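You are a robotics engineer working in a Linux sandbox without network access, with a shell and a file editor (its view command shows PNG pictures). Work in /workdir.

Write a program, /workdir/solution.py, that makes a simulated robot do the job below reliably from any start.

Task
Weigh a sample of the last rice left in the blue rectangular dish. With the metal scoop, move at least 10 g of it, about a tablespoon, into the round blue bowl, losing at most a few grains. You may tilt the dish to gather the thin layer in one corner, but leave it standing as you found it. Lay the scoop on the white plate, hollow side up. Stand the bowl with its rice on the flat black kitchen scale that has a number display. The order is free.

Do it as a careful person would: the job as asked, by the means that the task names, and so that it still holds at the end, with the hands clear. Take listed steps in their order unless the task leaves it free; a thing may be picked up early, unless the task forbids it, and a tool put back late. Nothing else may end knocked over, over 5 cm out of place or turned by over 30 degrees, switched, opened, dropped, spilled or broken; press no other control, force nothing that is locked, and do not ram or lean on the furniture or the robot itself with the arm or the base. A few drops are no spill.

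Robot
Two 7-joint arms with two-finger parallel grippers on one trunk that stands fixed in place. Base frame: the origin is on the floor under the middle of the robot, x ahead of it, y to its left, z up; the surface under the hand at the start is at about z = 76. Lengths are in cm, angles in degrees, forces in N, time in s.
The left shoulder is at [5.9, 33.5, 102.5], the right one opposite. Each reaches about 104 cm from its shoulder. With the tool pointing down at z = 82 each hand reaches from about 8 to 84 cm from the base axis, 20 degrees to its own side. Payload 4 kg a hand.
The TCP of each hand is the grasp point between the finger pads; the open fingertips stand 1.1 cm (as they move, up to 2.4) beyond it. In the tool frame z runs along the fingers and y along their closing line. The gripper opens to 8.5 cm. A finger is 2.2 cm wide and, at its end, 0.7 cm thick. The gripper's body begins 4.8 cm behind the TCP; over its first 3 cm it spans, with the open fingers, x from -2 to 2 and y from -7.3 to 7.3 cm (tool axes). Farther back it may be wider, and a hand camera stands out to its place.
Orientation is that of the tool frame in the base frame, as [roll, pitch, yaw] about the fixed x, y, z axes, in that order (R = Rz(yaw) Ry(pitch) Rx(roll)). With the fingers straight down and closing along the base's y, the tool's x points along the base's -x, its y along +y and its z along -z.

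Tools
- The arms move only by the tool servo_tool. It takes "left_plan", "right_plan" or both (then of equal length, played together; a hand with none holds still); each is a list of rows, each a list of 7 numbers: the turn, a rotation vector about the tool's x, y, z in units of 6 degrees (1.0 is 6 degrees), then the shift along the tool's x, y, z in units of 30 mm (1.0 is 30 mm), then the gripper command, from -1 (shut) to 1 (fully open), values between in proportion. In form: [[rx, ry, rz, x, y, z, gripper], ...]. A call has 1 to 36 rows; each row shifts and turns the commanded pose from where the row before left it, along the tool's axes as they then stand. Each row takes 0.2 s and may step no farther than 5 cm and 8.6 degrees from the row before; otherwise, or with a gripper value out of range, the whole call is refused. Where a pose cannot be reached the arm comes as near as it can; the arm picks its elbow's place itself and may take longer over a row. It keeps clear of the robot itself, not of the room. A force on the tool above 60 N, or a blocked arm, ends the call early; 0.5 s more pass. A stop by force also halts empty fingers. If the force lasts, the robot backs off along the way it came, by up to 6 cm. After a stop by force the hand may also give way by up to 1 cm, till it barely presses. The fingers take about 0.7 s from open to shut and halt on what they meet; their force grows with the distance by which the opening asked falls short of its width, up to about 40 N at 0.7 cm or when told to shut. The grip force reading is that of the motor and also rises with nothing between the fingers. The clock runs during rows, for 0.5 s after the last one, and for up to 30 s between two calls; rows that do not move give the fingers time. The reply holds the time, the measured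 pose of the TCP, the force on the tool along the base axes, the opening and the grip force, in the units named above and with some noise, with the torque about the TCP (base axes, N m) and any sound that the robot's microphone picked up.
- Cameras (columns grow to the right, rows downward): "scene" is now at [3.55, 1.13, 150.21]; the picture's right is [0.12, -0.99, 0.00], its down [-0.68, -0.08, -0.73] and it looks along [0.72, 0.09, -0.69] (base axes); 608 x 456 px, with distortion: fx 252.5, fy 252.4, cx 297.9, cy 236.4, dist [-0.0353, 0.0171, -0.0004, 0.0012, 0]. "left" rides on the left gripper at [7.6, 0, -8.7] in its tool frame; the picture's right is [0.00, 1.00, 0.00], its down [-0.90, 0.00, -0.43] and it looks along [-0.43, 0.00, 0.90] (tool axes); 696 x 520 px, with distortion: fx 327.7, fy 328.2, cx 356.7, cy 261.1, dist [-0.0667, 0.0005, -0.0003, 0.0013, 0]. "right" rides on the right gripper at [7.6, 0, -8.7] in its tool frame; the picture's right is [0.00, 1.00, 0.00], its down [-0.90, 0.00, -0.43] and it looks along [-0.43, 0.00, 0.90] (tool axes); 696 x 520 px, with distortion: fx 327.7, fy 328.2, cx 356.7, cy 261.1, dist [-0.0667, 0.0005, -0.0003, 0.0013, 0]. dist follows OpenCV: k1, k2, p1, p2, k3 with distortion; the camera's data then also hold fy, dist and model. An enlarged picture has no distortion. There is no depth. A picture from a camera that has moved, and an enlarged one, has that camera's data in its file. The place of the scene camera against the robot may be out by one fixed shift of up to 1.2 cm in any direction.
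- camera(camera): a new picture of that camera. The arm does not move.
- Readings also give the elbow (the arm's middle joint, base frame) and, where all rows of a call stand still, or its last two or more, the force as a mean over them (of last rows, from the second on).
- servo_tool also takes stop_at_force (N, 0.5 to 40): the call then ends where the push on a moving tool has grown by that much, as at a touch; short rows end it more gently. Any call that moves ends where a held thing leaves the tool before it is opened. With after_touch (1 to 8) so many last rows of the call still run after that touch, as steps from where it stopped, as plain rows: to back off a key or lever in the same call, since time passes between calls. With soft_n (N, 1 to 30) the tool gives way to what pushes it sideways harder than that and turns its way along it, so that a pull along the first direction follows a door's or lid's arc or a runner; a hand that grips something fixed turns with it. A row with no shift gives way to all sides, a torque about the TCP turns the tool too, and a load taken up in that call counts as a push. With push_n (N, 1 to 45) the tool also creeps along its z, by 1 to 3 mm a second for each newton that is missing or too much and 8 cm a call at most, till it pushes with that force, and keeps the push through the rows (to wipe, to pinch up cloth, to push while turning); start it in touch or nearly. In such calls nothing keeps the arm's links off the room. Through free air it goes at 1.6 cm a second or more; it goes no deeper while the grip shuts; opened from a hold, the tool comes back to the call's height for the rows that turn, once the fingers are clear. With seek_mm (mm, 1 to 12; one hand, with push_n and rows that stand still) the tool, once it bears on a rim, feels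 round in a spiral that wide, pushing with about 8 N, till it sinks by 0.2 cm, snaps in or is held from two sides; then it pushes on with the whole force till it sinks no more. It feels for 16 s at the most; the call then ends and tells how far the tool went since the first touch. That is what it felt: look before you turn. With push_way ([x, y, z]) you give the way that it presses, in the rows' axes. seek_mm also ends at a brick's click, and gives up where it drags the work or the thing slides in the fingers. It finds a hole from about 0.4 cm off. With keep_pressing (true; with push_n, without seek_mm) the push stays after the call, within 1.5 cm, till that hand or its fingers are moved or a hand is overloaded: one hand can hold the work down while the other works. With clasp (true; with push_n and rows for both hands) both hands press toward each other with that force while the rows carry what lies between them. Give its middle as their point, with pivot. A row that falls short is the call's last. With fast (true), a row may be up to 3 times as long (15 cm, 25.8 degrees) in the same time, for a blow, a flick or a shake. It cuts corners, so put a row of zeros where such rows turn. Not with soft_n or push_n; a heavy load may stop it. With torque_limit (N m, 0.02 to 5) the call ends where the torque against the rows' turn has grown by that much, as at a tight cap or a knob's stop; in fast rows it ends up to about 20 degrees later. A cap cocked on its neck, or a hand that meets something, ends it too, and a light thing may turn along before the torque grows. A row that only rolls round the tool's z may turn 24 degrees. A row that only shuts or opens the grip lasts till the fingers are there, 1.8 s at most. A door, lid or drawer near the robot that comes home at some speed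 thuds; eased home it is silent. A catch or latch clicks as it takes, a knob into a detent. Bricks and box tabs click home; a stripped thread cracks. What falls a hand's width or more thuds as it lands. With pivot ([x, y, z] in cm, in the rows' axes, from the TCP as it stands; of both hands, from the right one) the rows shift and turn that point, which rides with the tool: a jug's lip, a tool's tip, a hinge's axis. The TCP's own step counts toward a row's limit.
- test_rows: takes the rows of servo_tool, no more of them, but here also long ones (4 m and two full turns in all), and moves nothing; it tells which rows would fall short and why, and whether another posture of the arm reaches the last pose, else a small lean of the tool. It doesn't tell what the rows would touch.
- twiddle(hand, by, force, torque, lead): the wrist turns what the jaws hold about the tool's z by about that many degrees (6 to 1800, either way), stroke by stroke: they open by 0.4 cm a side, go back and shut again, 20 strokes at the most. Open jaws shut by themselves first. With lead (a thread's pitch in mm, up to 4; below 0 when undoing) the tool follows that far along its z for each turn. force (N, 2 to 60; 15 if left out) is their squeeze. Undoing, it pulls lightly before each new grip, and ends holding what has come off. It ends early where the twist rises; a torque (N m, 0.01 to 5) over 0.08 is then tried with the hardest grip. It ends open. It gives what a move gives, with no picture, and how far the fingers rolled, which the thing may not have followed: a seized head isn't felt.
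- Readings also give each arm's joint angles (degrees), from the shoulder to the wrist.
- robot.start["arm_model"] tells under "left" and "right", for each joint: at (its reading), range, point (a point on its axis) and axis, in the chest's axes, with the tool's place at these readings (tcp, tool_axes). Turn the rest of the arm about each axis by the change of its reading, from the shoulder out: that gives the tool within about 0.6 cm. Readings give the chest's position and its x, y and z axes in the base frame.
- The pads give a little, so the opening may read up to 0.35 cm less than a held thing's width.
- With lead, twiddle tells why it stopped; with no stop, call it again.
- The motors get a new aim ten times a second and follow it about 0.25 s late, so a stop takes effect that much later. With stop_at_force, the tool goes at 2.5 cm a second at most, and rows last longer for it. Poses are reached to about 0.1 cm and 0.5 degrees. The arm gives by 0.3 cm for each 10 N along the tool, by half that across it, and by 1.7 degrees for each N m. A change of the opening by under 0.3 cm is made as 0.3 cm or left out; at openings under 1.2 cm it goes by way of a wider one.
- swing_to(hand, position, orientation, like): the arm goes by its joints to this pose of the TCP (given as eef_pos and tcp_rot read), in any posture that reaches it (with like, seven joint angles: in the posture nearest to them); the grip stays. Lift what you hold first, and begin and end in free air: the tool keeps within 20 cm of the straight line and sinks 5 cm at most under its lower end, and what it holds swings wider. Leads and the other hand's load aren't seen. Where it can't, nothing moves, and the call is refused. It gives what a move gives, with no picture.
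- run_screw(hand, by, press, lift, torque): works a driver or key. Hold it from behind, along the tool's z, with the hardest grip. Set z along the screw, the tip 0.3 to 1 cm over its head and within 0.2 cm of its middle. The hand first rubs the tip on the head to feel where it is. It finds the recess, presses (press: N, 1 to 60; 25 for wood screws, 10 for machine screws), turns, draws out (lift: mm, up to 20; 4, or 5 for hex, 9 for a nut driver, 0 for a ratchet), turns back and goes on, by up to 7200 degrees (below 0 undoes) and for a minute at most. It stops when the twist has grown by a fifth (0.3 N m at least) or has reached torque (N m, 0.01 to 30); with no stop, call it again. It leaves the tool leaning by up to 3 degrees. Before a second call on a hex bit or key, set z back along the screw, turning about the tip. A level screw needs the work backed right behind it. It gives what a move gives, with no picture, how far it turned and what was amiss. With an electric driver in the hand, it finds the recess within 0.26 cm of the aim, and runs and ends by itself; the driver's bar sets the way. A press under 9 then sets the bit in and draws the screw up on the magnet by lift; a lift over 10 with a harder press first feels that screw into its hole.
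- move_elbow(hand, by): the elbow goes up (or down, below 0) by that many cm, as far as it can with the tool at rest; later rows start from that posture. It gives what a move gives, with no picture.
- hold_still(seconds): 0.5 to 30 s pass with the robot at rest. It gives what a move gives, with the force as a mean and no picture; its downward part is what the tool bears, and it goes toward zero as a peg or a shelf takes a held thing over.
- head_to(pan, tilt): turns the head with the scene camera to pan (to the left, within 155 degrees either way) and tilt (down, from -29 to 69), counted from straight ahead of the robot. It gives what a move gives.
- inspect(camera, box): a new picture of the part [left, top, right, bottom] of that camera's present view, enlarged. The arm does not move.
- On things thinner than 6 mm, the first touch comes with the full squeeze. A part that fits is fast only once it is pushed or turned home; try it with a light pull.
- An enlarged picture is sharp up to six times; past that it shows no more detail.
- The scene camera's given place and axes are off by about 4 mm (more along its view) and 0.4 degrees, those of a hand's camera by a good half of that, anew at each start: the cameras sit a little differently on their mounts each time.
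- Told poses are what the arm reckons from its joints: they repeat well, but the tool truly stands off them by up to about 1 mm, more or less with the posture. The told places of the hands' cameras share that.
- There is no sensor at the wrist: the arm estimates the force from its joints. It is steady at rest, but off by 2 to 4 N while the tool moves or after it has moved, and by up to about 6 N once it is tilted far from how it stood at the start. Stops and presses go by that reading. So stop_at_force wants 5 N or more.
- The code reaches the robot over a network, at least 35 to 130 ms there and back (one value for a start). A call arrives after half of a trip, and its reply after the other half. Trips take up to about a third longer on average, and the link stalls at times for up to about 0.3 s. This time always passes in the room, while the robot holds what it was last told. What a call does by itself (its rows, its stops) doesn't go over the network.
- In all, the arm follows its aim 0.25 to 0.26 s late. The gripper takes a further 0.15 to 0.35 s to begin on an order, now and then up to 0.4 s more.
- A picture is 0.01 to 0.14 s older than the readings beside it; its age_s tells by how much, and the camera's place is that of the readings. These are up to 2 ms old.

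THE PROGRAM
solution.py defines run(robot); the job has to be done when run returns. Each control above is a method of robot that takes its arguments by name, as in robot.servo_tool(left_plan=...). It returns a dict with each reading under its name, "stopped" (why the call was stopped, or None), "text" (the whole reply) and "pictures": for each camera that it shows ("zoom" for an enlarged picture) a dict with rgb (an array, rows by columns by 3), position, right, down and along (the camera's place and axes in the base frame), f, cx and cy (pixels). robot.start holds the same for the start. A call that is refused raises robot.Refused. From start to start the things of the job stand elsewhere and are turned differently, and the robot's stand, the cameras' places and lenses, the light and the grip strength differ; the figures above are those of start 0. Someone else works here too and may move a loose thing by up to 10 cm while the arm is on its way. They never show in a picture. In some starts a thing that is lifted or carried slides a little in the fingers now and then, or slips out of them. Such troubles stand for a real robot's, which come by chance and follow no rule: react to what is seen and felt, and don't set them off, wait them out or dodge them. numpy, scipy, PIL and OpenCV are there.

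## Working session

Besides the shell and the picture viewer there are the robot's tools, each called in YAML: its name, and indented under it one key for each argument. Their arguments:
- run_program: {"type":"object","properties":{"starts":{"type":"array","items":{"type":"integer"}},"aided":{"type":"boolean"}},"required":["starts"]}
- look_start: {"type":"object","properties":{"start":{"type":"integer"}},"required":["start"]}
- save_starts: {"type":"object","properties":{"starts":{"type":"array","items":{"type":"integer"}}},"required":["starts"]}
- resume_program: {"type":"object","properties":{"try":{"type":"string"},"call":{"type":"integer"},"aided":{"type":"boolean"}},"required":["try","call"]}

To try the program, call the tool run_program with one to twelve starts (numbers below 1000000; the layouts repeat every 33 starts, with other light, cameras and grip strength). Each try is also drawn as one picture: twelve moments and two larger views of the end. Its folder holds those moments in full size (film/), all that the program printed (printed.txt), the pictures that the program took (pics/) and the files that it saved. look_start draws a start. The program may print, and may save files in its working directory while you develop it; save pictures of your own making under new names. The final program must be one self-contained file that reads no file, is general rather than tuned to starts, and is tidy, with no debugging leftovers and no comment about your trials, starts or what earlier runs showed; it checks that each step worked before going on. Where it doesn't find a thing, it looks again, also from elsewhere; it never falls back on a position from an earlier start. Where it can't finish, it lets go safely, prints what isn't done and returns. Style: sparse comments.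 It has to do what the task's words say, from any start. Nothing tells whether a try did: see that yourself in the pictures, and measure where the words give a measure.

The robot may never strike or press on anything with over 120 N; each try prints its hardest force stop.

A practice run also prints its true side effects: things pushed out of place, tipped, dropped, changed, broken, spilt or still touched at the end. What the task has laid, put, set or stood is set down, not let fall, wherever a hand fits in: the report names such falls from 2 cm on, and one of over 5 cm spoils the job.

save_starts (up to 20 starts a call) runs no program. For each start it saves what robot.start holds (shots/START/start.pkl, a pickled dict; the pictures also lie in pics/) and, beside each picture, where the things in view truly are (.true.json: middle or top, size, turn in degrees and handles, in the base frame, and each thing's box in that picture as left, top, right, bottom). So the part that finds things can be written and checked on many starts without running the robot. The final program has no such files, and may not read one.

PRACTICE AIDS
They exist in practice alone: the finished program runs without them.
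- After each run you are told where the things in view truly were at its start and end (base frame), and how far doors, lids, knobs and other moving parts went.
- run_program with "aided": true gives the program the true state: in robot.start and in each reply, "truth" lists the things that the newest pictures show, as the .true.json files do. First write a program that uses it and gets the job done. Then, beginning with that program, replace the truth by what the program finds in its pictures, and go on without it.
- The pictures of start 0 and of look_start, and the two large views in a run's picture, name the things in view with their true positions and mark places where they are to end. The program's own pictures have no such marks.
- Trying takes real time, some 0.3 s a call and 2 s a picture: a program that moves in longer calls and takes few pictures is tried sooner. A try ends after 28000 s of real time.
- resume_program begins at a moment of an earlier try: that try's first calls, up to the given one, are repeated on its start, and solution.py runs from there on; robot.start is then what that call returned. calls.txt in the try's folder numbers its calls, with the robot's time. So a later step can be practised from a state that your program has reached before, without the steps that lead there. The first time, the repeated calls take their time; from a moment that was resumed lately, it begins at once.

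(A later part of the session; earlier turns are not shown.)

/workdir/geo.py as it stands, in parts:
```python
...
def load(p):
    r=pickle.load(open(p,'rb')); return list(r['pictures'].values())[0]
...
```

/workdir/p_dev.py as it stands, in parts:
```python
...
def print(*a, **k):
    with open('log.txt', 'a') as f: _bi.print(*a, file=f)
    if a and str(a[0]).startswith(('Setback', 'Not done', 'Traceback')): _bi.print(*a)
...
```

```bash
cd /workdir && sed -n 420,900p p_job.py; cat x1.py; cat p_dev.py
```

```text
    def wait_over_dish(self):
        self.carry(lip_at(self.dish_frame(), -4, -1, CLEAR, 20), cm=3, by_joints=self.load < 1)

    def watch_bowl(self):
        view = self.arms.enlarge("right", self.places[BOWL.name][:3, 3] + 4 * UP, 16)
        view.hide(apply(self.arms.pose("left") @ self.grip, np.vstack([SCOOP_RIM, SCOOP_SHAPE])), 12)
        return view

    def hover(self, thing, pose_for, **options):
        """Bring the scoop over the thing until a look finds both as they were expected, or the grip loose."""
        arms = self.arms
        for _ in range(6):
            if apart(arms.pose("right"), self.lookout())[0] > 2:
                arms.move("right", self.lookout(), by_joints=True)
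            self.carry(pose_for(), **options)
            hand, view = "left", self.look_past_scoop()
            scoop = arms.pose("left") @ self.grip
            if self.loose() and thing is not PLATE:
                return False
            if thing is BOWL:
                hand, view = "right", self.watch_bowl()
            if self.in_sight(hand, view, thing) and norm((apply(scoop, LIP) - apply(pose_for(), LIP))[:2]) < 2.5:
                return True
        raise Setback(f"the scoop could not be brought over the {thing.name}")

    def dish_frame(self):
        """On the table under the dish's middle, with x along the dish toward the robot's right."""
        dish = self.places[DISH.name]
        return standing(*dish[:2, 3], -90 + wrap(2 * (yaw_of(dish) + 90)) / 2)

    def too_near_press(self, point):
        """How far to draw back a lip at that point so that the scoop's side clears the sandwich press's handle."""
        if BAR.name not in self.places:
            return np.clip(point[0] - self.places[DISH.name][0, 3] - 0.5, 0, 3)
        x, y, _ = apply(inv(self.places[BAR.name]), point)
        return np.clip(x + 6.3, 0, 3) * (abs(y) < 20)

    def lane(self, wanted):
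        return min(wanted, -self.too_near_press(self.places[DISH.name][:3, 3]))

    def dig(self):
        """One stroke along the dish's floor, which gathers the rice against the far end."""
        lane = LANES[self.strokes % len(LANES)]
        if self.hover(DISH, lambda: lip_at(self.dish_frame(), 0, lane, CLEAR, 24), by_joints=True):
            self.strokes += 1
            path = [lip_at(self.dish_frame(), x, self.lane(lane), z, pitch) for x, z, pitch in STROKE]
            self.carry(path[0], cm=2.5)
            self.carry(*path[1:], cm=0.8, degrees=3)
            self.carry(lip_at(self.dish_frame(), 7.5, self.lane(lane), CLEAR, 8), cm=1.5)
            self.load = self.look_past_scoop().load

    def pouring_frame(self):
        """On the table under the bowl, clear of the press, with x pointing away from the dish as reach allows."""
        spot = self.places[BOWL.name][:3, 3] + [0, -1.2, 0]
        spot[0] -= self.too_near_press(spot)
        x, y, _ = spot - self.places[DISH.name][:3, 3] - [-2, 15, 0]
        first = np.clip(np.degrees(np.arctan2(y, x)), -100, -60)
        for yaw in np.arange(first, -45, 4):
            frame = standing(*spot[:2], yaw)
            if wrist_reach("left", rolled(frame, 0, 175) @ inv(self.grip)) < 62:
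                break
        return frame

    def tip_out(self, frame):
        """The rice clings until the scoop is past upright, which the arm reaches by rolling it round its lip."""
        self.carry(*(rolled(frame, 6.5 - angle / 90, angle) for angle in range(0, 176, 25)), cm=3)
        self.carry(rolled(frame, 6.5, 175, 40), rolled(frame, 9.5, 175, 18), cm=2, degrees=4)
        remains = self.look_past_scoop().load
        self.carry(rolled(frame, CLEAR, 175))
        if remains > max(self.load / 2, 2):
            raise Setback("the rice did not leave the scoop")
        self.load = 0.0

    def pour(self):
        load = self.load
        if not self.hover(BOWL, lambda: lip_at(self.pouring_frame(), 0, 0, CLEAR, 8), cm=2, degrees=4):
            return False
        self.tip_out(self.pouring_frame())
        self.carried += load
        return True

    def rice_in_bowl(self):
        """Square cm of rice in the bowl, seen by the right hand while the scoop waits over the dish."""
        self.wait_over_dish()
        view = self.watch_bowl()
        if not self.spot(view, BOWL):
            self.search("right", BOWL)
            view = self.watch_bowl()
        return grain_area(view, self.places[BOWL.name] @ shift(0, 0, 1.8), 7, 7, lambda x, y: np.hypot(x, y) < 5.2)

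    def hold_scoop_firmly(self):
        if self.grip is None:
            self.take_scoop()
        if self.loose():
            self.reseat()

    def move_rice(self):
        for _ in range(24):
            self.hold_scoop_firmly()
            if self.load >= SOME_RICE:
                if self.pour() and self.carried > ENOUGH_CARRIED and self.rice_in_bowl() > ENOUGH_IN_BOWL:
                    return
            elif self.strokes < 8:
                self.dig()
        raise Setback("too little rice reached the bowl")

    # ---- the bowl

    def way_out(self):
        """The shortest slide that takes the bowl from under the sandwich press's handle."""
        centre = self.places[BOWL.name][:3, 3]
        if centre[2] > TABLE + 0.5:
            return np.zeros(3)
        if BAR.name not in self.places:
            return np.array([min(0, self.places[DISH.name][0, 3] - 3 - centre[0]), 0, 0])

        def cost(step):
            at = centre + step
            bar = gap_to_box(self.places[BAR.name] @ shift(2.6, 0, 0), (4, 11.5), at) - 7.5
            dish = min(gap_to_box(self.places[DISH.name], half, at) for half in DISH_BOXES) - 7.5
            scale = gap_to_box(self.places[SCALE.name], (11, 8.5), at) - 5.6
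            return norm(step) + 10 * (max(0, 1.2 - bar) + max(0, 0.5 - dish) + max(0, 0.5 - scale))

        return min((np.array([x, y, 0]) for x in np.arange(-10, 0.1, 0.5) for y in np.arange(-6, 0.1, 0.5)), key=cost)

    def take_bowl(self):
        arms = self.arms
        grasp = RIM @ turn("y", -17) @ hand_pose((0, 0, 0), -90)
        arms.fingers["right"] = AJAR
        view = self.search("right", BOWL)
        self.spot(view, SCALE)
        self.spot(view, BAR)
        for _ in range(6):
            before = self.places[BOWL.name]
            arms.move("right", before @ grasp @ shift(0, 0, -14), before @ grasp @ shift(0, 0, -6), by_joints=True)
            if self.in_sight("right", arms.look("right"), BOWL) and apart(before, self.places[BOWL.name])[0] < 1.5:
                break
        else:
            raise Setback("the bowl could not be taken")
        bowl = self.places[BOWL.name]
        arms.move("right", bowl @ grasp @ shift(0, 0, -4), bowl @ grasp, cm=2)
        if not 0.4 < arms.set_fingers("right", SHUT) < 2.4:
            raise Setback("the fingers missed the bowl's rim")
        self.hold = inv(arms.pose("right")) @ bowl
        out = shift(*self.way_out())
        del self.places[BOWL.name]
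        self.carry_bowl(shift(0, 0, 0.25) @ out @ bowl, self.bowl_aloft(*(out @ bowl)[:2, 3]), cm=1.2)

    def bowl_aloft(self, x, y):
        """The bowl sags in the fingers, so it is carried with its far side turned up a little."""
        return shift(x, y, TABLE + 4.5) @ RIM @ turn("y", -6) @ inv(RIM)

    def carry_bowl(self, *poses, **options):
        self.arms.move("right", *(pose @ inv(self.hold) for pose in poses), **options)

    def look_past_bowl(self):
        view = self.arms.look("right")
        fit = fit_held_bowl(view, view.tool @ self.hold)
        if self.arms.opening("right") < 0.4 or fit.score < 0.55:
            raise Setback("the bowl is not seen in the fingers")
        self.hold = inv(view.tool) @ fit.pose
        view.hide(apply(fit.pose, np.vstack([ring(7.5, 6.8), ring(7, 4), ring(4, 0)])), 6)
        return view

    def bring_bowl_over_scale(self):
        for _ in range(6):
            pan = apply(self.places[SCALE.name], PAN)
            x, y = (self.arms.pose("right") @ self.hold)[:2, 3]
            self.carry_bowl(self.bowl_aloft(min(x, pan[0]), pan[1] + np.clip(y - pan[1], -4, 4)),
                            self.bowl_aloft(*pan[:2]), cm=2.5)
            if self.in_sight("right", self.look_past_bowl(), SCALE):
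                if norm(apply(self.places[SCALE.name], PAN) - pan) < 1.5:
                    return
        raise Setback("the scale was not found under the bowl")

    def put_bowl_down(self, point):
        arms = self.arms
        self.carry_bowl(shift(*point + 1.2 * UP), cm=1.5)
        self.carry_bowl(shift(*point - 0.3 * UP), cm=0.5, stop_at_force=9)
        arms.set_fingers("right", AJAR)
        self.hold = None
        self.places[BOWL.name] = shift(*point)
        arms.move("right", arms.pose("right") @ shift(0, 0, -12))

    def weigh(self):
        if self.hold is None:
            self.take_bowl()
        self.bring_bowl_over_scale()
        self.put_bowl_down(apply(self.places[SCALE.name], PAN))
        self.spot(self.search("right", BOWL), SCALE)
        bowl = self.places[BOWL.name]
        if norm(bowl[:3, 3] - apply(self.places[SCALE.name], PAN)) > 3 or bowl[2, 2] < 0.99:
            raise Setback("the bowl does not stand on the scale")

    # ---- setbacks

    def regroup(self):
        """See what the hands still hold, lift them clear, and look for what they have lost."""
        arms = self.arms
        lost = []
        if self.grip is not None and arms.set_fingers("left", SHUT) < 0.9:
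            scoop = arms.pose("left") @ self.grip
            self.places[SCOOP.name] = standing(*scoop[:2, 3], yaw_of(scoop)) @ shift(0, 0, 1)
            self.grip, self.load = None, 0.0
            lost.append(("left", SCOOP))
        if self.hold is not None and arms.set_fingers("right", SHUT) < 0.4:
            self.places[BOWL.name] = standing(*(arms.pose("right") @ self.hold)[:2, 3]) @ shift(0, 0, 1)
            self.hold = None
            lost.append(("right", BOWL))
        for hand, held in (("left", self.grip), ("right", self.hold)):
            if held is None:
                if arms.fingers[hand] < AJAR:
                    arms.set_fingers(hand, AJAR)
                self.withdraw(hand)
        if self.grip is not None:
            self.rise("left")
        for hand, thing in lost:
            self.search(hand, thing)

    def withdraw(self, hand):
        """Take an empty hand up and to its own side, out of any awkward posture."""
        with suppress(Setback):
            self.rise(hand)
        self.arms.unwind(hand, self.arms.overlook(hand, 62, SHOULDER[hand][1], 100 if hand == "left" else -70))

    def let_go(self):
        """Put down whatever is still held."""
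        if self.grip is not None:
            self.lay_scoop_at((self.free_places() + [self.place_on_plate()])[0])
        if self.hold is not None:
            pan = apply(self.places[SCALE.name], PAN)
            self.carry_bowl(self.bowl_aloft(*pan[:2]), cm=2.5)
            self.put_bowl_down(pan)

    def attempt(self, step, tries=4):
        for _ in range(tries):
            try:
                step()
                return True
            except Setback as setback:
                print(f"Setback: {setback}.")
            try:
                self.regroup()
            except Setback as setback:
                print(f"Setback: {setback}.")
        return False


def run(robot):
    job = Job(robot)
    if not job.attempt(job.survey, 2):
        print("Not done: any of the job, as not all of its things were found.")
        return
    if not job.attempt(job.move_rice, 5):
        print("Not done: moving 10 g of rice into the bowl.")
    if not job.attempt(job.lay_scoop):
        print("Not done: laying the scoop on the plate.")
    if not job.attempt(job.weigh):
        print("Not done: standing the bowl on the scale.")
    job.attempt(job.let_go, 2)

import os as _os
_S = int(_os.getcwd().split('start')[-1]) if 'start' in _os.getcwd() else -1
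print('cwd', _os.getcwd())
_survey, _dig = Job.survey, Job.dig
def _sv(self):
    _survey(self)
    sc = self.places[SCOOP.name]; yaw = yaw_of(sc); plate = self.places[PLATE.name][:3, 3]
    step = (7.5, -3, 0) if abs(yaw) > 150 else (0, 5, 0) if plate[1] - sc[1, 3] < 21 else (2, -5, 0)
    print('EXPERIMENT slide', step)
    self.slide_scoop(np.array(step, float))
def _dg(self):
    _dig(self)
    if self.strokes == 1 and not hasattr(self, 'x1'):
        self.x1 = 1; print('EXPERIMENT reseat'); self.reseat()
    elif self.strokes == 2 and not hasattr(self, 'x2'):
        self.x2 = 1; print('EXPERIMENT drop')
        self.carry(lip_at(self.dish_frame(), 7.6, self.lane(-0.5), 4, 13), cm=2)
        self.arms.set_fingers("left", -0.3); self.arms.fingers["left"] = SHUT
        self.arms.move("left", shift(0, 0, 6) @ self.arms.pose("left"))
        raise Setback('dropped on purpose')
Job.survey, Job.dig = _sv, _dg


# ================================================================ DEV ONLY
import glob as _glob, pickle as _pk, time as _tm, sys as _sys
np.set_printoptions(precision=2, suppress=True, linewidth=200)
import builtins as _bi
def print(*a, **k):
    with open('log.txt', 'a') as f: _bi.print(*a, file=f)
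    if a and str(a[0]).startswith(('Setback', 'Not done', 'Traceback')): _bi.print(*a)
_D = {'n': 0, 'truth': {}, 'clock': 0}
_NAMES = {'dish': 'oven dish', 'bowl': 'cereal bowl', 'plate': 'side plate', 'scale': 'kitchen scale', 'scoop': 'flour scoop'}
class _Proxy:
    def __init__(s, r):
        s._r = r; s.start = r.start; s.Refused = r.Refused; s._old = None
        if globals().get('_REPLAY'):
            s._old = _glob.glob('/workdir/runs/%s_*' % _REPLAY[0])[0]; s.start = _pk.load(open(s._old + '/start.pkl', 'rb'))
        _pk.dump(dict(s.start), open('start.pkl', 'wb'))
    def __getattr__(s, name):
        f = getattr(s._r, name)
        def call(**kw):
            _D['n'] += 1; fn = '%s%03d.pkl' % ('c' if name in ('camera', 'inspect') else 's', _D['n'])
            if s._old and _D['n'] <= _REPLAY[1]: r = _pk.load(open(s._old + '/' + fn, 'rb'))
            else:
                try: r = f(**kw)
                except s.Refused as e: r = {'refused': str(e)}
            _pk.dump(dict(r), open(fn, 'wb'))
            if 'refused' in r: print('#%d %s REFUSED %s' % (_D['n'], name, r['refused'])); raise s.Refused(r['refused'])
            if r.get('clock', 0) > globals().get('_LIMIT', 330) and name == 'servo_tool': raise RuntimeError('dev time limit')
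            t = r.get('truth')
            if t: _D['truth'] = {x['name']: x for x in (t['things'] if isinstance(t, dict) else t)}
            who = '/'.join(fr.f_code.co_name for fr in (_sys._getframe(k) for k in (4, 3, 2)) if fr.f_code.co_name not in ('move', 'play', 'look', 'carry', 'call', 'w'))
            if name == 'servo_tool':
                for h in ('left', 'right'):
                    if h + '_plan' in kw:
                        print('#%d t=%.1f %s %s rows=%d' % (_D['n'], r['clock'], who, h, len(kw[h + '_plan'])), r[h + '_eef_pos'], 'F', r[h + '_ft_force'], 'op', r[h + '_opening'], r[h + '_gripper_force'], [int(a) for a in r[h + '_joint angles']], r['stopped'] or '')
                if r['stopped'] or 'out of reach' in r['text'] or 'sound' in r['text'] or 'heard' in r['text']: print('   TEXT', r['text'][:500].replace('\n', ' | '))
            elif name in ('camera', 'inspect'):
                print('#%d %s %s' % (_D['n'], who, kw))
            else: print('#%d t=%.1f %s' % (_D['n'], r['clock'], name), kw.get('hand'), r.get(str(kw.get('hand')) + '_joint angles'))
            return r
        return call
def _wrap(owner, name, show):
    f = owner[name] if isinstance(owner, dict) else getattr(owner, name)
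    def w(*a, **k):
        r = f(*a, **k); show(r, *a, **k); return r
    owner.__setitem__(name, w) if isinstance(owner, dict) else setattr(owner, name, w)
def _show_find(f, view, thing, low, high):
    t = _D['truth'].get(_NAMES.get(thing.name))
    c = apply(level(f.pose), (2.25, 0.45, 0)) if thing.name == 'scoop' else f.pose[:3, 3]
    print('    find %s %.2f seen %.2f' % (thing.name, f.score, f.seen), c[:2], '%.0f' % yaw_of(f.pose), ('err', c[:2] - t['centre'][:2], t['yaw'], t['tilt']) if t else '')
def _show_held(f, view, expected, margin):
    D = inv(expected @ PINCH) @ f.pose @ PINCH; t = _D['truth'].get('flour scoop')
    c = apply(f.pose @ inv(LYING[0]), [[2.25, 0.45, 2.07], [-4.35, 0.4, 2.5]])
    print('    held %.2f' % f.score, D[:3, 3], Rotation.from_matrix(D[:3, :3]).as_rotvec(degrees=True).round(1), 'lip', apply(f.pose, LIP), ('err', c[0] - t['centre'], c[1] - t['handles'][0], t['centre']) if t else '')
_wrap(globals(), 'find', _show_find); _wrap(globals(), 'fit_held_scoop', _show_held)
_wrap(globals(), 'fit_held_bowl', lambda f, v, e: print('    heldbowl %.2f' % f.score, apply(f.pose, (0, 0, 3.4)), np.degrees(f.pose[:2, 2]), _D['truth'].get('cereal bowl')))
_wrap(globals(), 'grain_area', lambda r, *a, **k: print('    grain %.1f' % r))
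_wrap(Job, 'spot', lambda r, s, v, th, **k: print('    spot', th.name, r, s.places[th.name][:2, 3] if r else ''))
_run = run
def run(robot):
    p = _Proxy(robot)
    try: (globals().get('_experiment') or _run)(p)
    except Exception:
        import traceback; print(traceback.format_exc())
    print('END')
    try:
        p.inspect(camera='scene', box=[330, 130, 608, 338])
    except Exception as e: print(e)
```

```bash
cd /workdir && cat lg.sh && ./lg.sh 022 111 1 75 | cut -c1-230
```

```text
#!/bin/bash
# lg.sh RUN START from to
awk -v a=$3 -v b=$4 '/^#/{n=substr($1,2)+0} n>=a&&n<=b' /workdir/runs/$1_start$2/log.txt | grep -v 'TEXT\|spot .* True\|right rows' | sed "s/array//g; s/{'camera': //; s/'err', //; s/  */ /g" | cut -c1-${5:-170}
#1 t=3.4 swing_to left [-3.4, 32.3, -4.2, 49.9, 0.3, 95.7, 170.3]
#2 t=5.8 swing_to right [7.1, 31.4, -3.3, 51.0, -0.3, 94.2, 170.5]
#3 survey 'left'}
#4 survey 'right'}
 find sandwich press handle 0.93 seen 1.00 [66.42 -1.7 ] -1 
 find dish 0.94 seen 1.00 [59.29 11.63] 91 (([ 0.29, -0.37]), 90.0, 0)
 find scale 0.99 seen 1.00 [ 65.08 -36.26] 0 (([ 0.28, -0.26]), -90.0, 0)
 find bowl 0.97 seen 1.00 [ 54.99 -14.58] 0 (([ 0.29, -0.08]), -139.0, 0)
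 find scoop 0.90 seen 1.00 [60.38 31.58] 1 (([ 0.38, -0.42]), -180.0, 0)
 find plate 0.70 seen 1.00 [57.18 51.57] 0 (([ 0.08, -0.23]), 97.0, 0)
EXPERIMENT slide (0, 5, 0)
#5 t=11.0 left rows=12 [63.63, 31.61, 85.26] F [0.7, 0.1, -2.8] op 4.91 0.0 [7, 46, 12, 73, -10, 61, 95] 
#6 t=14.0 left rows=5 [63.64, 31.68, 80.43] F [0.2, -0.2, 0.2] op 4.97 0.6 [7, 49, 12, 76, -11, 55, 96] stopped in row 5 (left hand): the force on the tool changed by as 
#7 t=16.8 left rows=9 [63.71, 36.74, 79.95] F [0.8, -0.9, 6.2] op 4.88 5.9 [2, 50, 11, 76, -11, 54, 100] 
#8 t=18.5 left rows=3 [63.65, 36.76, 91.44] F [1.4, -0.6, -1.1] op 4.88 0.0 [2, 42, 11, 68, -8, 69, 98] 
#9 t=20.3 left rows=5 [52.84, 41.87, 110.06] F [0.7, 0.0, -2.3] op 4.88 0.0 [-10, 18, 12, 76, -15, 82, 104] 
#10 view_from_above 'left'}
 find scoop 0.81 seen 1.00 [68.05 35.85] 5 (([ 0.45, -0.45]), -179.0, 0)
#11 t=25.5 close_on_scoop left rows=16 [62.96, 35.32, 83.68] F [0.5, -0.4, -3.7] op 4.88 0.0 [-5, 42, -6, 129, -9, -44, 7] 
#12 close_on_scoop 'left'}
 find scoop 0.75 seen 0.81 [67.41 36.33] 1 (([-0.19, 0.03]), -179.0, 0)
#13 t=29.1 left rows=4 [62.11, 36.19, 78.58] F [-0.1, -1.3, -1.4] op 4.88 0.1 [-10, 51, -7, 130, 0, -52, 7] 
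#14 t=30.9 shut_on_handle/set_fingers left rows=1 [62.09, 36.19, 78.56] F [0.0, -1.5, -1.5] op 2.09 19.6 [-10, 51, -7, 130, 0, -52, 7] 
#15 look_past_scoop 'left'}
 held 0.86 [-0.1 0.24 0.47] [-0.5 2.4 0.3] lip [78.37 36.26 75.81] (([-0.3 , 0.15, 0.2 ]), ([-0.28, 0.19, 0.5 ]), [67.6, 36.4, 78.1])
 grain 0.2
#16 t=32.9 left rows=5 [57.86, 36.12, 91.48] F [0.2, -1.1, -3.8] op 2.09 19.4 [-13, 25, -9, 136, 0, -33, 4] 
#17 t=36.3 left rows=14 [58.27, 25.38, 97.43] F [0.9, 0.9, -2.8] op 2.09 19.4 [-43, 46, -66, 86, 18, 57, 79] 
#18 look_past_scoop 'left'}
 held 0.88 [-0.04 0.01 -0.2 ] [-0.3 -1.6 -0.1] lip [58.81 11.46 88.5 ] (([0.09, 0.21, 0.28]), ([0.13, 0.22, 0.43]), [58.6, 20.5, 94.8])
 grain 0.0
 find dish 0.81 seen 0.58 [59.14 11.99] 90 (([ 0.14, -0.01]), 90.0, 0)
#19 t=38.0 left rows=3 [58.15, 25.31, 91.87] F [0.7, 0.7, -2.9] op 2.09 19.3 [-26, 41, -52, 89, 30, 55, 67] 
#20 t=42.9 left rows=22 [58.11, 19.48, 85.98] F [0.6, 0.6, -4.1] op 2.09 19.4 [-43, 65, -66, 96, 22, 37, 81] 
#21 t=44.7 left rows=6 [58.28, 20.16, 93.51] F [0.9, 0.0, -4.0] op 2.03 19.2 [-45, 59, -71, 92, 18, 46, 80] 
#22 look_past_scoop 'left'}
 held 0.82 [-0.18 0.12 -0.58] [ 6.5 12. 1.4] lip [59.66 6.11 84.75] (([0.08, 0.22, 0.3 ]), ([0.19, 0.26, 0.27]), [58.9, 15.4, 90.6])
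 grain 8.8
EXPERIMENT reseat
#23 t=45.8 left rows=1 [58.25, 20.13, 97.95] F [0.7, 0.5, -4.2] op 2.03 19.3 [-46, 55, -74, 89, 16, 51, 78] 
#24 t=46.8 left rows=2 [58.14, 19.46, 98.47] F [1.2, 0.8, -3.4] op 2.03 19.6 [-45, 59, -75, 85, 12, 55, 78] 
#25 look_past_scoop 'left'}
 held 0.91 [ 0.04 0. -0.08] [-1. 0.4 -0.1] lip [58.72 4.7 90.76] (([0.11, 0.21, 0.2 ]), ([0.17, 0.27, 0.18]), [58.5, 14.5, 95.9])
 grain 9.1
 find dish 0.52 seen 0.21 [59.21 12.12] 90 (([0.21, 0.12]), 90.0, 0)
 spot dish False 
#26 t=48.7 left rows=4 [58.16, 19.57, 91.37] F [0.5, 0.3, -3.4] op 2.03 19.7 [-45, 65, -71, 89, 16, 48, 82] 
#27 t=52.5 left rows=10 [58.16, 19.6, 83.53] F [1.2, 0.9, -1.9] op 1.93 20.5 [-44, 72, -66, 92, 20, 40, 85] 
#28 t=53.6 reseat/set_fingers left rows=1 [58.16, 19.59, 83.55] F [0.9, -0.1, -2.8] op 3.44 0.1 [-44, 71, -66, 92, 20, 40, 85] 
#29 t=54.7 left rows=3 [58.56, 19.77, 82.66] F [-0.4, 1.5, -2.5] op 3.44 0.1 [-37, 66, -61, 87, 19, 47, 77] 
#30 t=55.9 shut_on_handle/set_fingers left rows=1 [58.56, 19.77, 82.68] F [-0.6, 1.7, -2.4] op 1.87 20.5 [-37, 66, -61, 87, 19, 47, 77] 
#31 look_past_scoop 'left'}
 held 0.84 [-0.68 0.33 -0.26] [ 2.9 -2.4 -0.9] lip [58.78 4.87 76.78] (([0.17, 0.16, 0.13]), ([0.19, 0.1 , 0.32]), [58.7, 15.1, 81.2])
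 grain 8.9
#32 t=57.5 left rows=5 [58.81, 19.73, 91.58] F [1.1, 0.3, -2.3] op 0.0 17.2 [-38, 59, -65, 83, 15, 55, 75] stopped in row 4 (left hand): the held thing left the tool; the
Setback: a move was stopped (stopped in row 4 (left hand): the held thing left the tool; the commanded pose is now the measured one).
#33 t=58.3 regroup/set_fingers left rows=1 [58.83, 19.74, 91.57] F [1.3, 0.2, -2.0] op 0.0 16.9 [-38, 59, -65, 83, 15, 56, 75] 
#34 t=59.6 regroup/set_fingers left rows=1 [58.83, 19.74, 91.57] F [1.4, 0.3, -1.8] op 4.88 0.0 [-38, 59, -65, 83, 15, 56, 75] 
#35 t=60.8 left rows=2 [58.81, 19.71, 100.1] F [0.5, 1.2, -2.1] op 4.88 0.0 [-38, 53, -68, 77, 11, 65, 72] 
#36 t=64.1 swing_to left [-24.0, 16.1, -11.1, 79.8, -9.6, 74.2, 97.5]
#37 t=66.2 swing_to right [-19.3, 23.6, -9.5, 67.2, -7.0, 83.3, 123.3]
#38 t=68.2 left rows=3 [51.95, 25.93, 109.82] F [0.8, -0.6, -1.0] op 4.88 0.1 [-12, 12, -15, 86, -9, 69, 81] 
#39 view_from_above 'left'}
 find scoop 0.84 seen 1.00 [59.65 15.73] -90 (([ 0.95, -0.37]), 90.0, 20)
 find scoop 0.87 seen 1.00 [59.91 15.81] -91 (([ 1.21, -0.29]), 90.0, 20)
 find scoop 0.66 seen 1.00 [47.46 16.02] -92 (([-11.24, -0.08]), 90.0, 20)
 find scoop 0.60 seen 1.00 [54.64 13.64] 82 (([-4.06, -2.46]), 90.0, 20)
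 find scoop 0.73 seen 1.00 [53.95 11.4 ] 88 (([-4.75, -4.7 ]), 90.0, 20)
 find scoop 0.75 seen 0.62 [45.58 27.91] -90 (([-13.12, 11.81]), 90.0, 20)
#40 t=76.7 left rows=15 [59.78, 12.44, 85.27] F [0.4, -0.1, -1.4] op 4.88 0.0 [6, 49, -28, 72, 24, 63, 142] 
#41 t=79.1 left rows=5 [59.75, 12.47, 81.96] F [0.0, -0.2, 0.8] op 4.88 0.1 [7, 51, -26, 74, 24, 59, 142] stopped in row 4 (left hand): the force on the tool changed by a
#42 t=82.8 left rows=16 [67.79, 14.62, 81.55] F [-20.5, 7.2, 8.9] op 5.08 0.1 [5, 60, -27, 55, 24, 68, 152] 
#43 t=84.0 left rows=3 [68.58, 14.37, 91.69] F [0.4, -0.5, -1.8] op 4.88 0.1 [7, 56, -27, 43, 23, 83, 153] 
#44 t=87.4 left rows=14 [54.46, 28.71, 109.99] F [1.5, -0.1, -2.7] op 4.88 0.1 [-21, 9, -20, 92, -13, 57, 90] 
#45 view_from_above 'left'}
 find scoop 0.69 seen 0.54 [42.99 1.8 ] 89 (([-23.71, -15.2 ]), 77.0, 16)
#46 t=94.1 close_on_scoop left rows=24 [43.49, -2.31, 83.78] F [0.2, -0.7, -1.9] op 4.88 0.1 [48, 40, 9, 89, -7, 51, -125] 
#47 close_on_scoop 'left'}
 find scoop 0.52 seen 0.27 [ 55.67 -13.11] -28 (([-11.03, -30.11]), 77.0, 16)
 spot scoop False 
#48 t=96.8 left rows=2 [43.39, -2.32, 91.86] F [0.9, -0.8, -2.4] op 4.88 0.1 [49, 34, 10, 83, -6, 62, -126] 
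#49 t=101.7 left rows=21 [40.29, 7.35, 109.84] F [0.9, -0.2, -1.6] op 4.88 0.1 [10, 8, -24, 89, -4, 70, 47] 
#50 view_from_above 'left'}
 find scoop 0.78 seen 0.91 [70.13 18.54] -110 (([3.43, 1.54]), 77.0, 16)
#51 t=110.1 left rows=32 [68.6, 15.17, 85.19] F [0.3, 0.3, -0.6] op 4.88 0.0 [26, 58, 29, 51, -25, 75, -163] 
#52 t=111.7 left rows=5 [68.64, 15.12, 84.08] F [-0.2, -0.7, -0.1] op 4.88 0.0 [26, 59, 29, 52, -25, 74, -163] stopped in row 2 (left hand): the force on the tool changed
#53 t=113.6 left rows=7 [68.71, 12.44, 84.05] F [-6.5, 13.6, 10.2] op 4.88 0.0 [28, 60, 29, 49, -25, 75, -167] 
#54 t=114.5 left rows=2 [68.58, 11.36, 91.01] F [1.2, 0.4, -3.6] op 4.88 0.1 [28, 57, 29, 40, -24, 86, -169] 
#55 t=121.7 left rows=33 [54.51, 26.54, 110.25] F [1.8, -1.1, -3.0] op 4.88 0.1 [-25, 8, -25, 95, -14, 53, 90] 
#56 view_from_above 'left'}
 find scoop 0.63 seen 0.51 [43.06 -2.04] 93 (([-23.04, -18.84]), 74.0, 14)
 find scoop 0.61 seen 0.65 [69.9 10.86] -105 (([ 3.8 , -5.94]), 74.0, 14)
 find scoop 0.61 seen 0.62 [64.75 8.62] -167 (([-1.35, -8.18]), 74.0, 14)
 find scoop 0.66 seen 0.75 [63.36 15.2 ] 154 (([-2.74, -1.6 ]), 74.0, 14)
 find scoop 0.62 seen 0.48 [69.13 3.67] 9 (([ 3.03, -13.13]), 74.0, 14)
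 find scoop 0.60 seen 0.49 [64.63 6.98] 168 (([-1.47, -9.82]), 74.0, 14)
 spot scoop False 
#57 t=127.5 left rows=3 [55.68, 38.82, 110.58] F [1.6, -0.9, -1.8] op 4.88 0.1 [-32, 12, -20, 87, -12, 60, 101] 
#58 view_from_above 'left'}
 find scoop 0.67 seen 1.00 [44.27 38.34] 90 (([-21.83, 21.54]), 74.0, 14)
 find scoop 0.41 seen 0.30 [60.06 9.7 ] -123 (([-6.04, -7.1 ]), 74.0, 14)
 find scoop 0.41 seen 0.25 [67.08 11.26] -94 (([ 0.98, -5.54]), 74.0, 14)
 find scoop 0.55 seen 1.00 [84.33 29.09] -22 (([18.23, 12.29]), 74.0, 14)
 find scoop 0.33 seen 0.52 [73.25 15.62] 159 (([ 7.15, -1.18]), 74.0, 14)
 find scoop 0.49 seen 0.26 [64.61 11.97] -122 (([-1.49, -4.83]), 74.0, 14)
 spot scoop False 
#59 t=133.6 left rows=5 [51.9, 15.84, 109.68] F [1.2, 0.4, -2.4] op 4.88 0.0 [-19, 5, -30, 104, -22, 41, 86] 
#60 view_from_above 'left'}
 find scoop 0.63 seen 0.38 [69.94 -2.17] -1 (([ 3.84, -18.97]), 74.0, 14)
 find scoop 0.77 seen 0.86 [67.41 17.18] -110 (([1.31, 0.38]), 74.0, 14)
 find scoop 0.65 seen 0.47 [70.9 22.92] 66 (([4.8 , 6.12]), 74.0, 14)
 find scoop 0.70 seen 0.48 [68.85 21.3 ] 57 (([2.75, 4.5 ]), 74.0, 14)
 find scoop 0.73 seen 0.87 [67.63 15.44] -119 (([ 1.53, -1.36]), 74.0, 14)
 find scoop 0.67 seen 0.52 [64.13 6.23] 178 (([ -1.97, -10.57]), 74.0, 14)
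#61 t=140.3 close_on_scoop left rows=9 [68.69, 21.3, 84.99] F [1.2, 0.1, -0.4] op 4.88 0.0 [4, 55, -16, 55, 14, 70, 91] 
#62 close_on_scoop 'left'}
 find scoop 0.54 seen 0.71 [67.11 17.87] -98 (([1.01, 1.07]), 74.0, 14)
 find scoop 0.59 seen 0.78 [66.85 17.79] -112 (([0.75, 0.99]), 74.0, 14)
 find scoop 0.42 seen 0.61 [68.49 19.4 ] -100 (([2.39, 2.6 ]), 74.0, 14)
 find scoop 0.52 seen 0.47 [64.53 12.45] 54 (([-1.57, -4.35]), 74.0, 14)
 find scoop 0.57 seen 0.66 [67.33 15.72] -99 (([ 1.23, -1.08]), 74.0, 14)
 find scoop 0.42 seen 0.27 [70.96 32.28] 69 (([ 4.86, 15.48]), 74.0, 14)
 spot scoop False 
#63 t=145.5 left rows=2 [68.61, 21.23, 91.93] F [0.8, 0.1, -2.4] op 4.88 0.0 [4, 52, -16, 49, 13, 79, 92] 
#64 t=147.3 left rows=6 [54.22, 28.16, 110.02] F [1.0, 0.2, -2.3] op 4.88 0.0 [-22, 10, -22, 91, -11, 58, 88] 
#65 view_from_above 'left'}
 find scoop 0.69 seen 0.54 [42.82 1.6 ] 89 (([-23.28, -15.2 ]), 74.0, 14)
 find scoop 0.76 seen 0.88 [67.66 16.92] -110 (([1.56, 0.12]), 74.0, 14)
 find scoop 0.70 seen 0.88 [66.7 17.9] -105 (([0.6, 1.1]), 74.0, 14)
 find scoop 0.61 seen 0.66 [63.99 7.82] -177 (([-2.11, -8.98]), 74.0, 14)
 find scoop 0.69 seen 0.73 [63.06 6.12] 172 (([ -3.04, -10.68]), 74.0, 14)
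 find scoop 0.69 seen 0.56 [63.94 6.68] -178 (([ -2.16, -10.12]), 74.0, 14)
#66 t=159.2 left rows=33 [65.95, 13.7, 85.27] F [0.6, -0.2, -1.3] op 4.88 0.0 [30, 55, 30, 59, -26, 71, -161] 
#67 t=161.7 left rows=5 [66.02, 13.75, 81.86] F [0.9, -0.6, -0.6] op 4.88 0.1 [30, 57, 29, 60, -26, 68, -161] stopped in row 4 (left hand): the force on the tool changed 
#68 t=164.7 left rows=12 [66.6, 7.52, 80.38] F [-14.0, 10.8, 4.3] op 4.84 0.1 [33, 61, 29, 54, -27, 69, -167] 
Setback: a pose was out of reach.
#69 t=166.2 left rows=5 [66.81, 6.82, 99.93] F [1.0, -0.7, -2.0] op 4.88 0.1 [29, 57, 30, 24, -25, 101, -175] 
#70 t=180.7 swing_to left [-24.5, 16.2, -11.7, 79.8, -9.6, 74.0, 97.1]
#71 t=182.6 swing_to right [-19.4, 23.7, -10.3, 66.9, -6.1, 83.5, 122.4]
#72 t=189.9 left rows=32 [65.95, 13.82, 85.24] F [0.7, -0.2, -1.0] op 4.88 0.0 [32, 56, 36, 59, -31, 73, -158] 
#73 t=191.5 left rows=5 [65.96, 13.82, 83.72] F [0.6, 0.2, -1.2] op 4.88 0.1 [33, 57, 36, 60, -31, 70, -158] stopped in row 2 (left hand): the force on the tool changed b
#74 t=194.5 left rows=12 [66.71, 7.7, 79.67] F [-12.6, 12.0, 6.9] op 4.81 0.1 [35, 63, 35, 54, -33, 70, -164] 
Setback: a pose was out of reach.
#75 t=196.2 left rows=5 [66.65, 6.87, 99.75] F [1.3, 0.0, -1.0] op 4.88 0.0 [30, 57, 36, 25, -30, 101, -173] 
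```

```bash
cd /workdir && cat > tr.py <<'E'
import sys,pickle,glob
run,st,a,b=sys.argv[1:5]; names=sys.argv[5:] or ['flour scoop']
for n in range(int(a),int(b)+1):
    for f in glob.glob(f'runs/{run}_start{st}/[cs]{n:03d}.pkl'):
        r=pickle.load(open(f,'rb')); t=r.get('truth')
        if t:
            th={x['name']:x for x in (t['things'] if isinstance(t,dict) else t)}
            print(n,r.get('clock'),[(k,th[k].get('centre'),th[k].get('yaw'),th[k].get('tilt')) for k in names if k in th])
        else: print(n,r.get('clock'),'-')
E
python3 tr.py 022 111 3 11; python3 tr.py 022 6 3 11;  python3 tr.py 022 18 3 11; python3 tr.py 022 122 3 11; ./lg.sh 022 18 5 45 | cut -c1-200
```

```text
3 None [('flour scoop', [60.0, 32.0, 78.1], -180.0, 0)]
4 None [('flour scoop', [60.0, 32.0, 78.1], -180.0, 0)]
5 11.0 [('flour scoop', [65.7, 31.3, 78.1], 179.0, 0)]
6 14.0 [('flour scoop', [66.7, 31.2, 78.4], -180.0, 13)]
7 16.8 [('flour scoop', [67.9, 36.4, 78.4], -178.0, 14)]
8 18.5 [('flour scoop', [67.6, 36.3, 78.1], -179.0, 0)]
9 20.3 [('flour scoop', [67.6, 36.3, 78.1], -179.0, 0)]
10 None [('flour scoop', [67.6, 36.3, 78.1], -179.0, 0)]
11 25.5 [('flour scoop', [67.6, 36.3, 78.1], -179.0, 0)]
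3 None [('flour scoop', [60.0, 27.0, 78.1], -180.0, 0)]
4 None [('flour scoop', [60.0, 27.0, 78.1], -180.0, 0)]
5 11.1 [('flour scoop', [62.0, 25.7, 78.0], -180.0, 4)]
6 14.5 [('flour scoop', [65.1, 25.3, 78.5], -172.0, 41)]
7 16.8 [('flour scoop', [64.6, 30.0, 78.6], -170.0, 45)]
8 18.0 [('flour scoop', [64.9, 29.3, 78.0], -172.0, 3)]
9 19.6 [('flour scoop', [64.9, 29.2, 78.1], -172.0, 0)]
10 None [('flour scoop', [64.9, 29.2, 78.1], -172.0, 0)]
11 24.6 [('flour scoop', [64.9, 29.2, 78.1], -172.0, 0)]
3 None [('flour scoop', [62.0, 33.5, 78.1], -13.0, 0)]
4 None [('flour scoop', [62.0, 33.5, 78.1], -13.0, 0)]
5 15.3 [('flour scoop', [61.5, 28.1, 78.2], -27.0, 29)]
6 18.7 [('flour scoop', [62.0, 28.6, 79.1], -32.0, 70)]
7 22.1 [('flour scoop', [69.4, 25.8, 79.2], -33.0, 76)]
8 23.3 [('flour scoop', [68.2, 23.9, 78.1], -34.0, 22)]
9 28.6 [('flour scoop', [68.2, 23.9, 78.1], -34.0, 22)]
10 None [('flour scoop', [68.2, 23.9, 78.1], -34.0, 22)]
11 32.0 [('flour scoop', [68.2, 23.9, 78.1], -34.0, 22)]
3 None [('flour scoop', [60.0, 22.0, 78.1], -180.0, 0)]
4 None [('flour scoop', [60.0, 22.0, 78.1], -180.0, 0)]
5 12.4 [('flour scoop', [56.6, 17.8, 78.1], -177.0, 6)]
6 16.0 [('flour scoop', [56.5, 18.8, 78.2], -177.0, 21)]
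7 19.1 [('flour scoop', [58.1, 15.2, 78.0], 178.0, 3)]
8 20.4 [('flour scoop', [58.1, 15.2, 78.0], 177.0, 3)]
9 23.0 [('flour scoop', [58.1, 15.2, 78.0], 177.0, 3)]
10 None [('flour scoop', [58.1, 15.2, 78.0], 177.0, 3)]
11 27.1 [('flour scoop', [58.1, 15.2, 78.0], 177.0, 3)]
#5 t=15.3 left rows=32 [59.16, 34.61, 85.32] F [1.7, -1.1, -0.1] op 4.92 0.1 [24, 47, 47, 85, -37, 63, -45] 
#6 t=18.7 left rows=5 [58.93, 34.51, 78.33] F [1.5, -0.2, 3.7] op 4.96 0.8 [22, 52, 43, 89, -41, 54, -42] 
#7 t=22.1 left rows=14 [66.42, 31.41, 78.24] F [-0.7, 0.0, 7.9] op 5.04 2.3 [21, 60, 42, 69, -40, 65, -52] 
#8 t=23.3 left rows=3 [66.35, 31.44, 91.58] F [0.2, -1.0, -1.1] op 4.92 0.1 [21, 50, 45, 62, -34, 79, -57] 
#9 t=28.6 left rows=23 [55.9, 37.08, 110.52] F [-0.3, -1.7, 0.1] op 4.92 0.0 [-4, 10, 12, 90, -22, 60, 108] 
#10 view_from_above 'left'}
 find scoop 0.91 seen 1.00 [67.63 23.13] 147 (([-0.57, -0.77]), -34.0, 22)
#11 t=32.0 left rows=8 [64.91, 25.65, 85.22] F [0.0, -1.5, 0.0] op 4.92 0.1 [10, 48, 7, 69, -6, 63, 120] 
#12 t=35.6 left rows=5 [64.92, 25.77, 79.19] F [-0.4, 0.3, 0.6] op 4.92 0.1 [10, 52, 6, 71, -6, 55, 120] stopped in row 5 (left hand): the force on the tool changed by as
#13 t=39.4 left rows=16 [60.29, 33.5, 78.94] F [2.5, -3.3, 7.2] op 5.08 2.9 [1, 46, 4, 85, -5, 46, 127] 
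#14 t=40.5 left rows=3 [60.04, 33.71, 86.16] F [-0.2, -0.5, -0.6] op 4.92 0.0 [1, 40, 4, 82, -3, 56, 126] stopped in row 2 (left hand): the held thing left the tool; the 
Setback: a move was stopped (stopped in row 2 (left hand): the held thing left the tool; the commanded pose is now the measured one).
#15 t=41.7 left rows=3 [60.07, 33.75, 100.05] F [1.2, -0.3, -0.6] op 4.92 0.0 [0, 33, 3, 68, -1, 77, 125] 
#16 t=44.1 swing_to left [-23.1, 16.1, -9.7, 79.7, -10.3, 74.2, 97.7]
#17 t=47.4 swing_to right [-18.5, 23.4, -8.7, 67.3, -6.9, 83.2, 123.0]
#18 t=54.3 close_on_scoop left rows=30 [66.64, 29.69, 83.61] F [0.8, -0.4, -0.5] op 4.92 0.1 [19, 54, 35, 66, -30, 67, -130] 
#19 close_on_scoop 'left'}
 find scoop 0.85 seen 0.76 [62.83 31.49] 149 (([-0.37, 0.29]), -31.0, 0)
#20 t=58.0 left rows=4 [66.29, 29.3, 78.77] F [-0.9, -1.6, 0.2] op 4.92 0.2 [19, 57, 34, 69, -32, 62, -130] 
#21 t=59.6 shut_on_handle/set_fingers left rows=1 [66.3, 29.25, 78.83] F [0.0, -1.7, 0.7] op 1.76 21.9 [19, 57, 34, 69, -32, 62, -130] 
#22 t=61.0 left rows=4 [66.54, 29.3, 87.81] F [-0.2, -0.5, -2.0] op 1.76 21.9 [19, 51, 36, 64, -29, 72, -133] 
#23 t=62.0 left rows=2 [59.98, 29.28, 87.81] F [0.4, -0.7, -1.1] op 1.76 21.3 [24, 43, 37, 81, -27, 64, -130] 
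#24 t=67.9 left rows=26 [55.75, 36.92, 87.84] F [-0.8, -1.7, -0.7] op 1.76 22.0 [-8, 35, -5, 90, 3, 54, 21] 
#25 t=69.4 left rows=4 [55.69, 36.93, 80.91] F [0.2, -1.2, 0.2] op 1.76 21.9 [-7, 41, -4, 94, 4, 44, 21] 
#26 t=71.0 left rows=5 [55.66, 36.99, 78.89] F [0.4, -0.9, -0.2] op 1.76 21.6 [-7, 43, -4, 94, 4, 42, 20] 
#27 t=72.4 put_scoop_down/set_fingers left rows=1 [55.68, 37.0, 78.91] F [0.6, -0.9, 0.8] op 4.96 0.0 [-7, 43, -4, 94, 4, 42, 20] 
#28 t=74.0 left rows=5 [55.69, 36.94, 90.87] F [0.2, -1.4, -0.5] op 4.96 0.1 [-8, 32, -5, 88, 3, 58, 22] 
#29 t=77.0 close_on_scoop left rows=10 [54.68, 37.24, 83.59] F [-1.4, -0.7, 1.2] op 4.96 0.0 [-68, 66, -63, 135, -16, -34, 81] 
#30 close_on_scoop 'left'}
 find scoop 0.91 seen 0.83 [59.53 35.8 ] -20 (([ 0.23, -0.2 ]), 161.0, 0)
#31 t=80.7 left rows=4 [54.47, 37.4, 78.57] F [-1.3, -1.4, 0.1] op 4.96 0.0 [-66, 75, -59, 135, -11, -40, 83] 
#32 t=82.6 shut_on_handle/set_fingers left rows=1 [54.46, 37.41, 78.59] F [-1.6, -1.0, 0.6] op 1.96 21.5 [-66, 75, -59, 135, -11, -40, 83] 
#33 look_past_scoop 'left'}
 held 0.89 [-0.14 -0.4 0.64] [0.6 1.4 1.6] lip [69.67 31.89 76.2 ] (([-0.05, -0.3 , 0.48]), ([-0.03, -0.32, 0.71]), [59.3, 36.0, 78.1])
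 grain 0.1
#34 t=84.7 left rows=5 [54.81, 37.45, 91.54] F [0.1, -1.7, -0.5] op 1.92 21.1 [-71, 49, -70, 133, -28, -20, 79] 
#35 t=87.4 left rows=10 [58.34, 26.26, 96.93] F [-0.5, 0.7, -1.2] op 1.92 21.5 [-38, 42, -51, 83, 2, 60, 92] 
#36 look_past_scoop 'left'}
 held 0.90 [-0.02 0.04 -0.11] [ 1.8 0. -0.3] lip [58.12 12.19 88.42] (([-0.37, -0.27, 0.36]), ([-0.41, -0.31, 0.51]), [58.5, 21.8, 94.5])
 grain 0.8
 find dish 0.77 seen 0.54 [58.69 11.54] 90 (([-0.31, -0.36]), 90.0, 0)
#37 t=89.2 left rows=3 [58.45, 25.29, 91.46] F [0.9, -0.4, -0.4] op 1.92 21.7 [-21, 40, -39, 85, 15, 57, 78] 
#38 t=94.4 left rows=23 [58.38, 19.2, 85.31] F [-0.5, -0.3, -0.4] op 1.92 21.9 [-39, 63, -57, 91, 4, 41, 97] 
#39 t=96.0 left rows=5 [58.48, 19.93, 92.7] F [-0.3, -0.8, -1.0] op 1.92 21.4 [-41, 56, -60, 87, 1, 50, 93] 
#40 look_past_scoop 'left'}
 held 0.89 [ 0.03 0.07 -0.25] [-1.1 0.2 0.2] lip [58.23 4.09 88.1 ] (([-0.35, -0.27, 0.35]), ([-0.37, -0.2 , 0.3 ]), [58.7, 15.1, 91.4])
 grain 13.5
EXPERIMENT reseat
#41 t=97.6 left rows=2 [58.46, 19.88, 98.02] F [0.7, -0.5, -0.7] op 1.92 21.8 [-41, 52, -62, 84, 0, 56, 91] 
#42 t=99.2 left rows=1 [58.39, 19.34, 97.3] F [1.2, 0.9, 0.0] op 1.92 21.3 [-39, 49, -60, 85, 1, 54, 89] 
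#43 look_past_scoop 'left'}
 held 0.83 [ 0.02 0.05 -0.04] [-0.1 0.3 -0.1] lip [58.13 4. 91.28] (([-0.32, -0.31, 0.25]), ([-0.3 , -0.18, 0.25]), [58.6, 14.7, 95.6])
 grain 13.0
 find dish 0.56 seen 0.24 [58.73 11.65] 90 (([-0.27, -0.25]), 90.0, 0)
 spot dish False 
#44 t=102.0 left rows=4 [58.34, 19.41, 90.59] F [0.7, 0.3, -0.1] op 1.92 21.2 [-38, 55, -57, 89, 4, 46, 92] 
#45 t=105.9 left rows=11 [58.37, 19.32, 82.66] F [1.5, 0.6, 3.9] op 1.92 21.5 [-37, 62, -54, 92, 7, 38, 95] 
```

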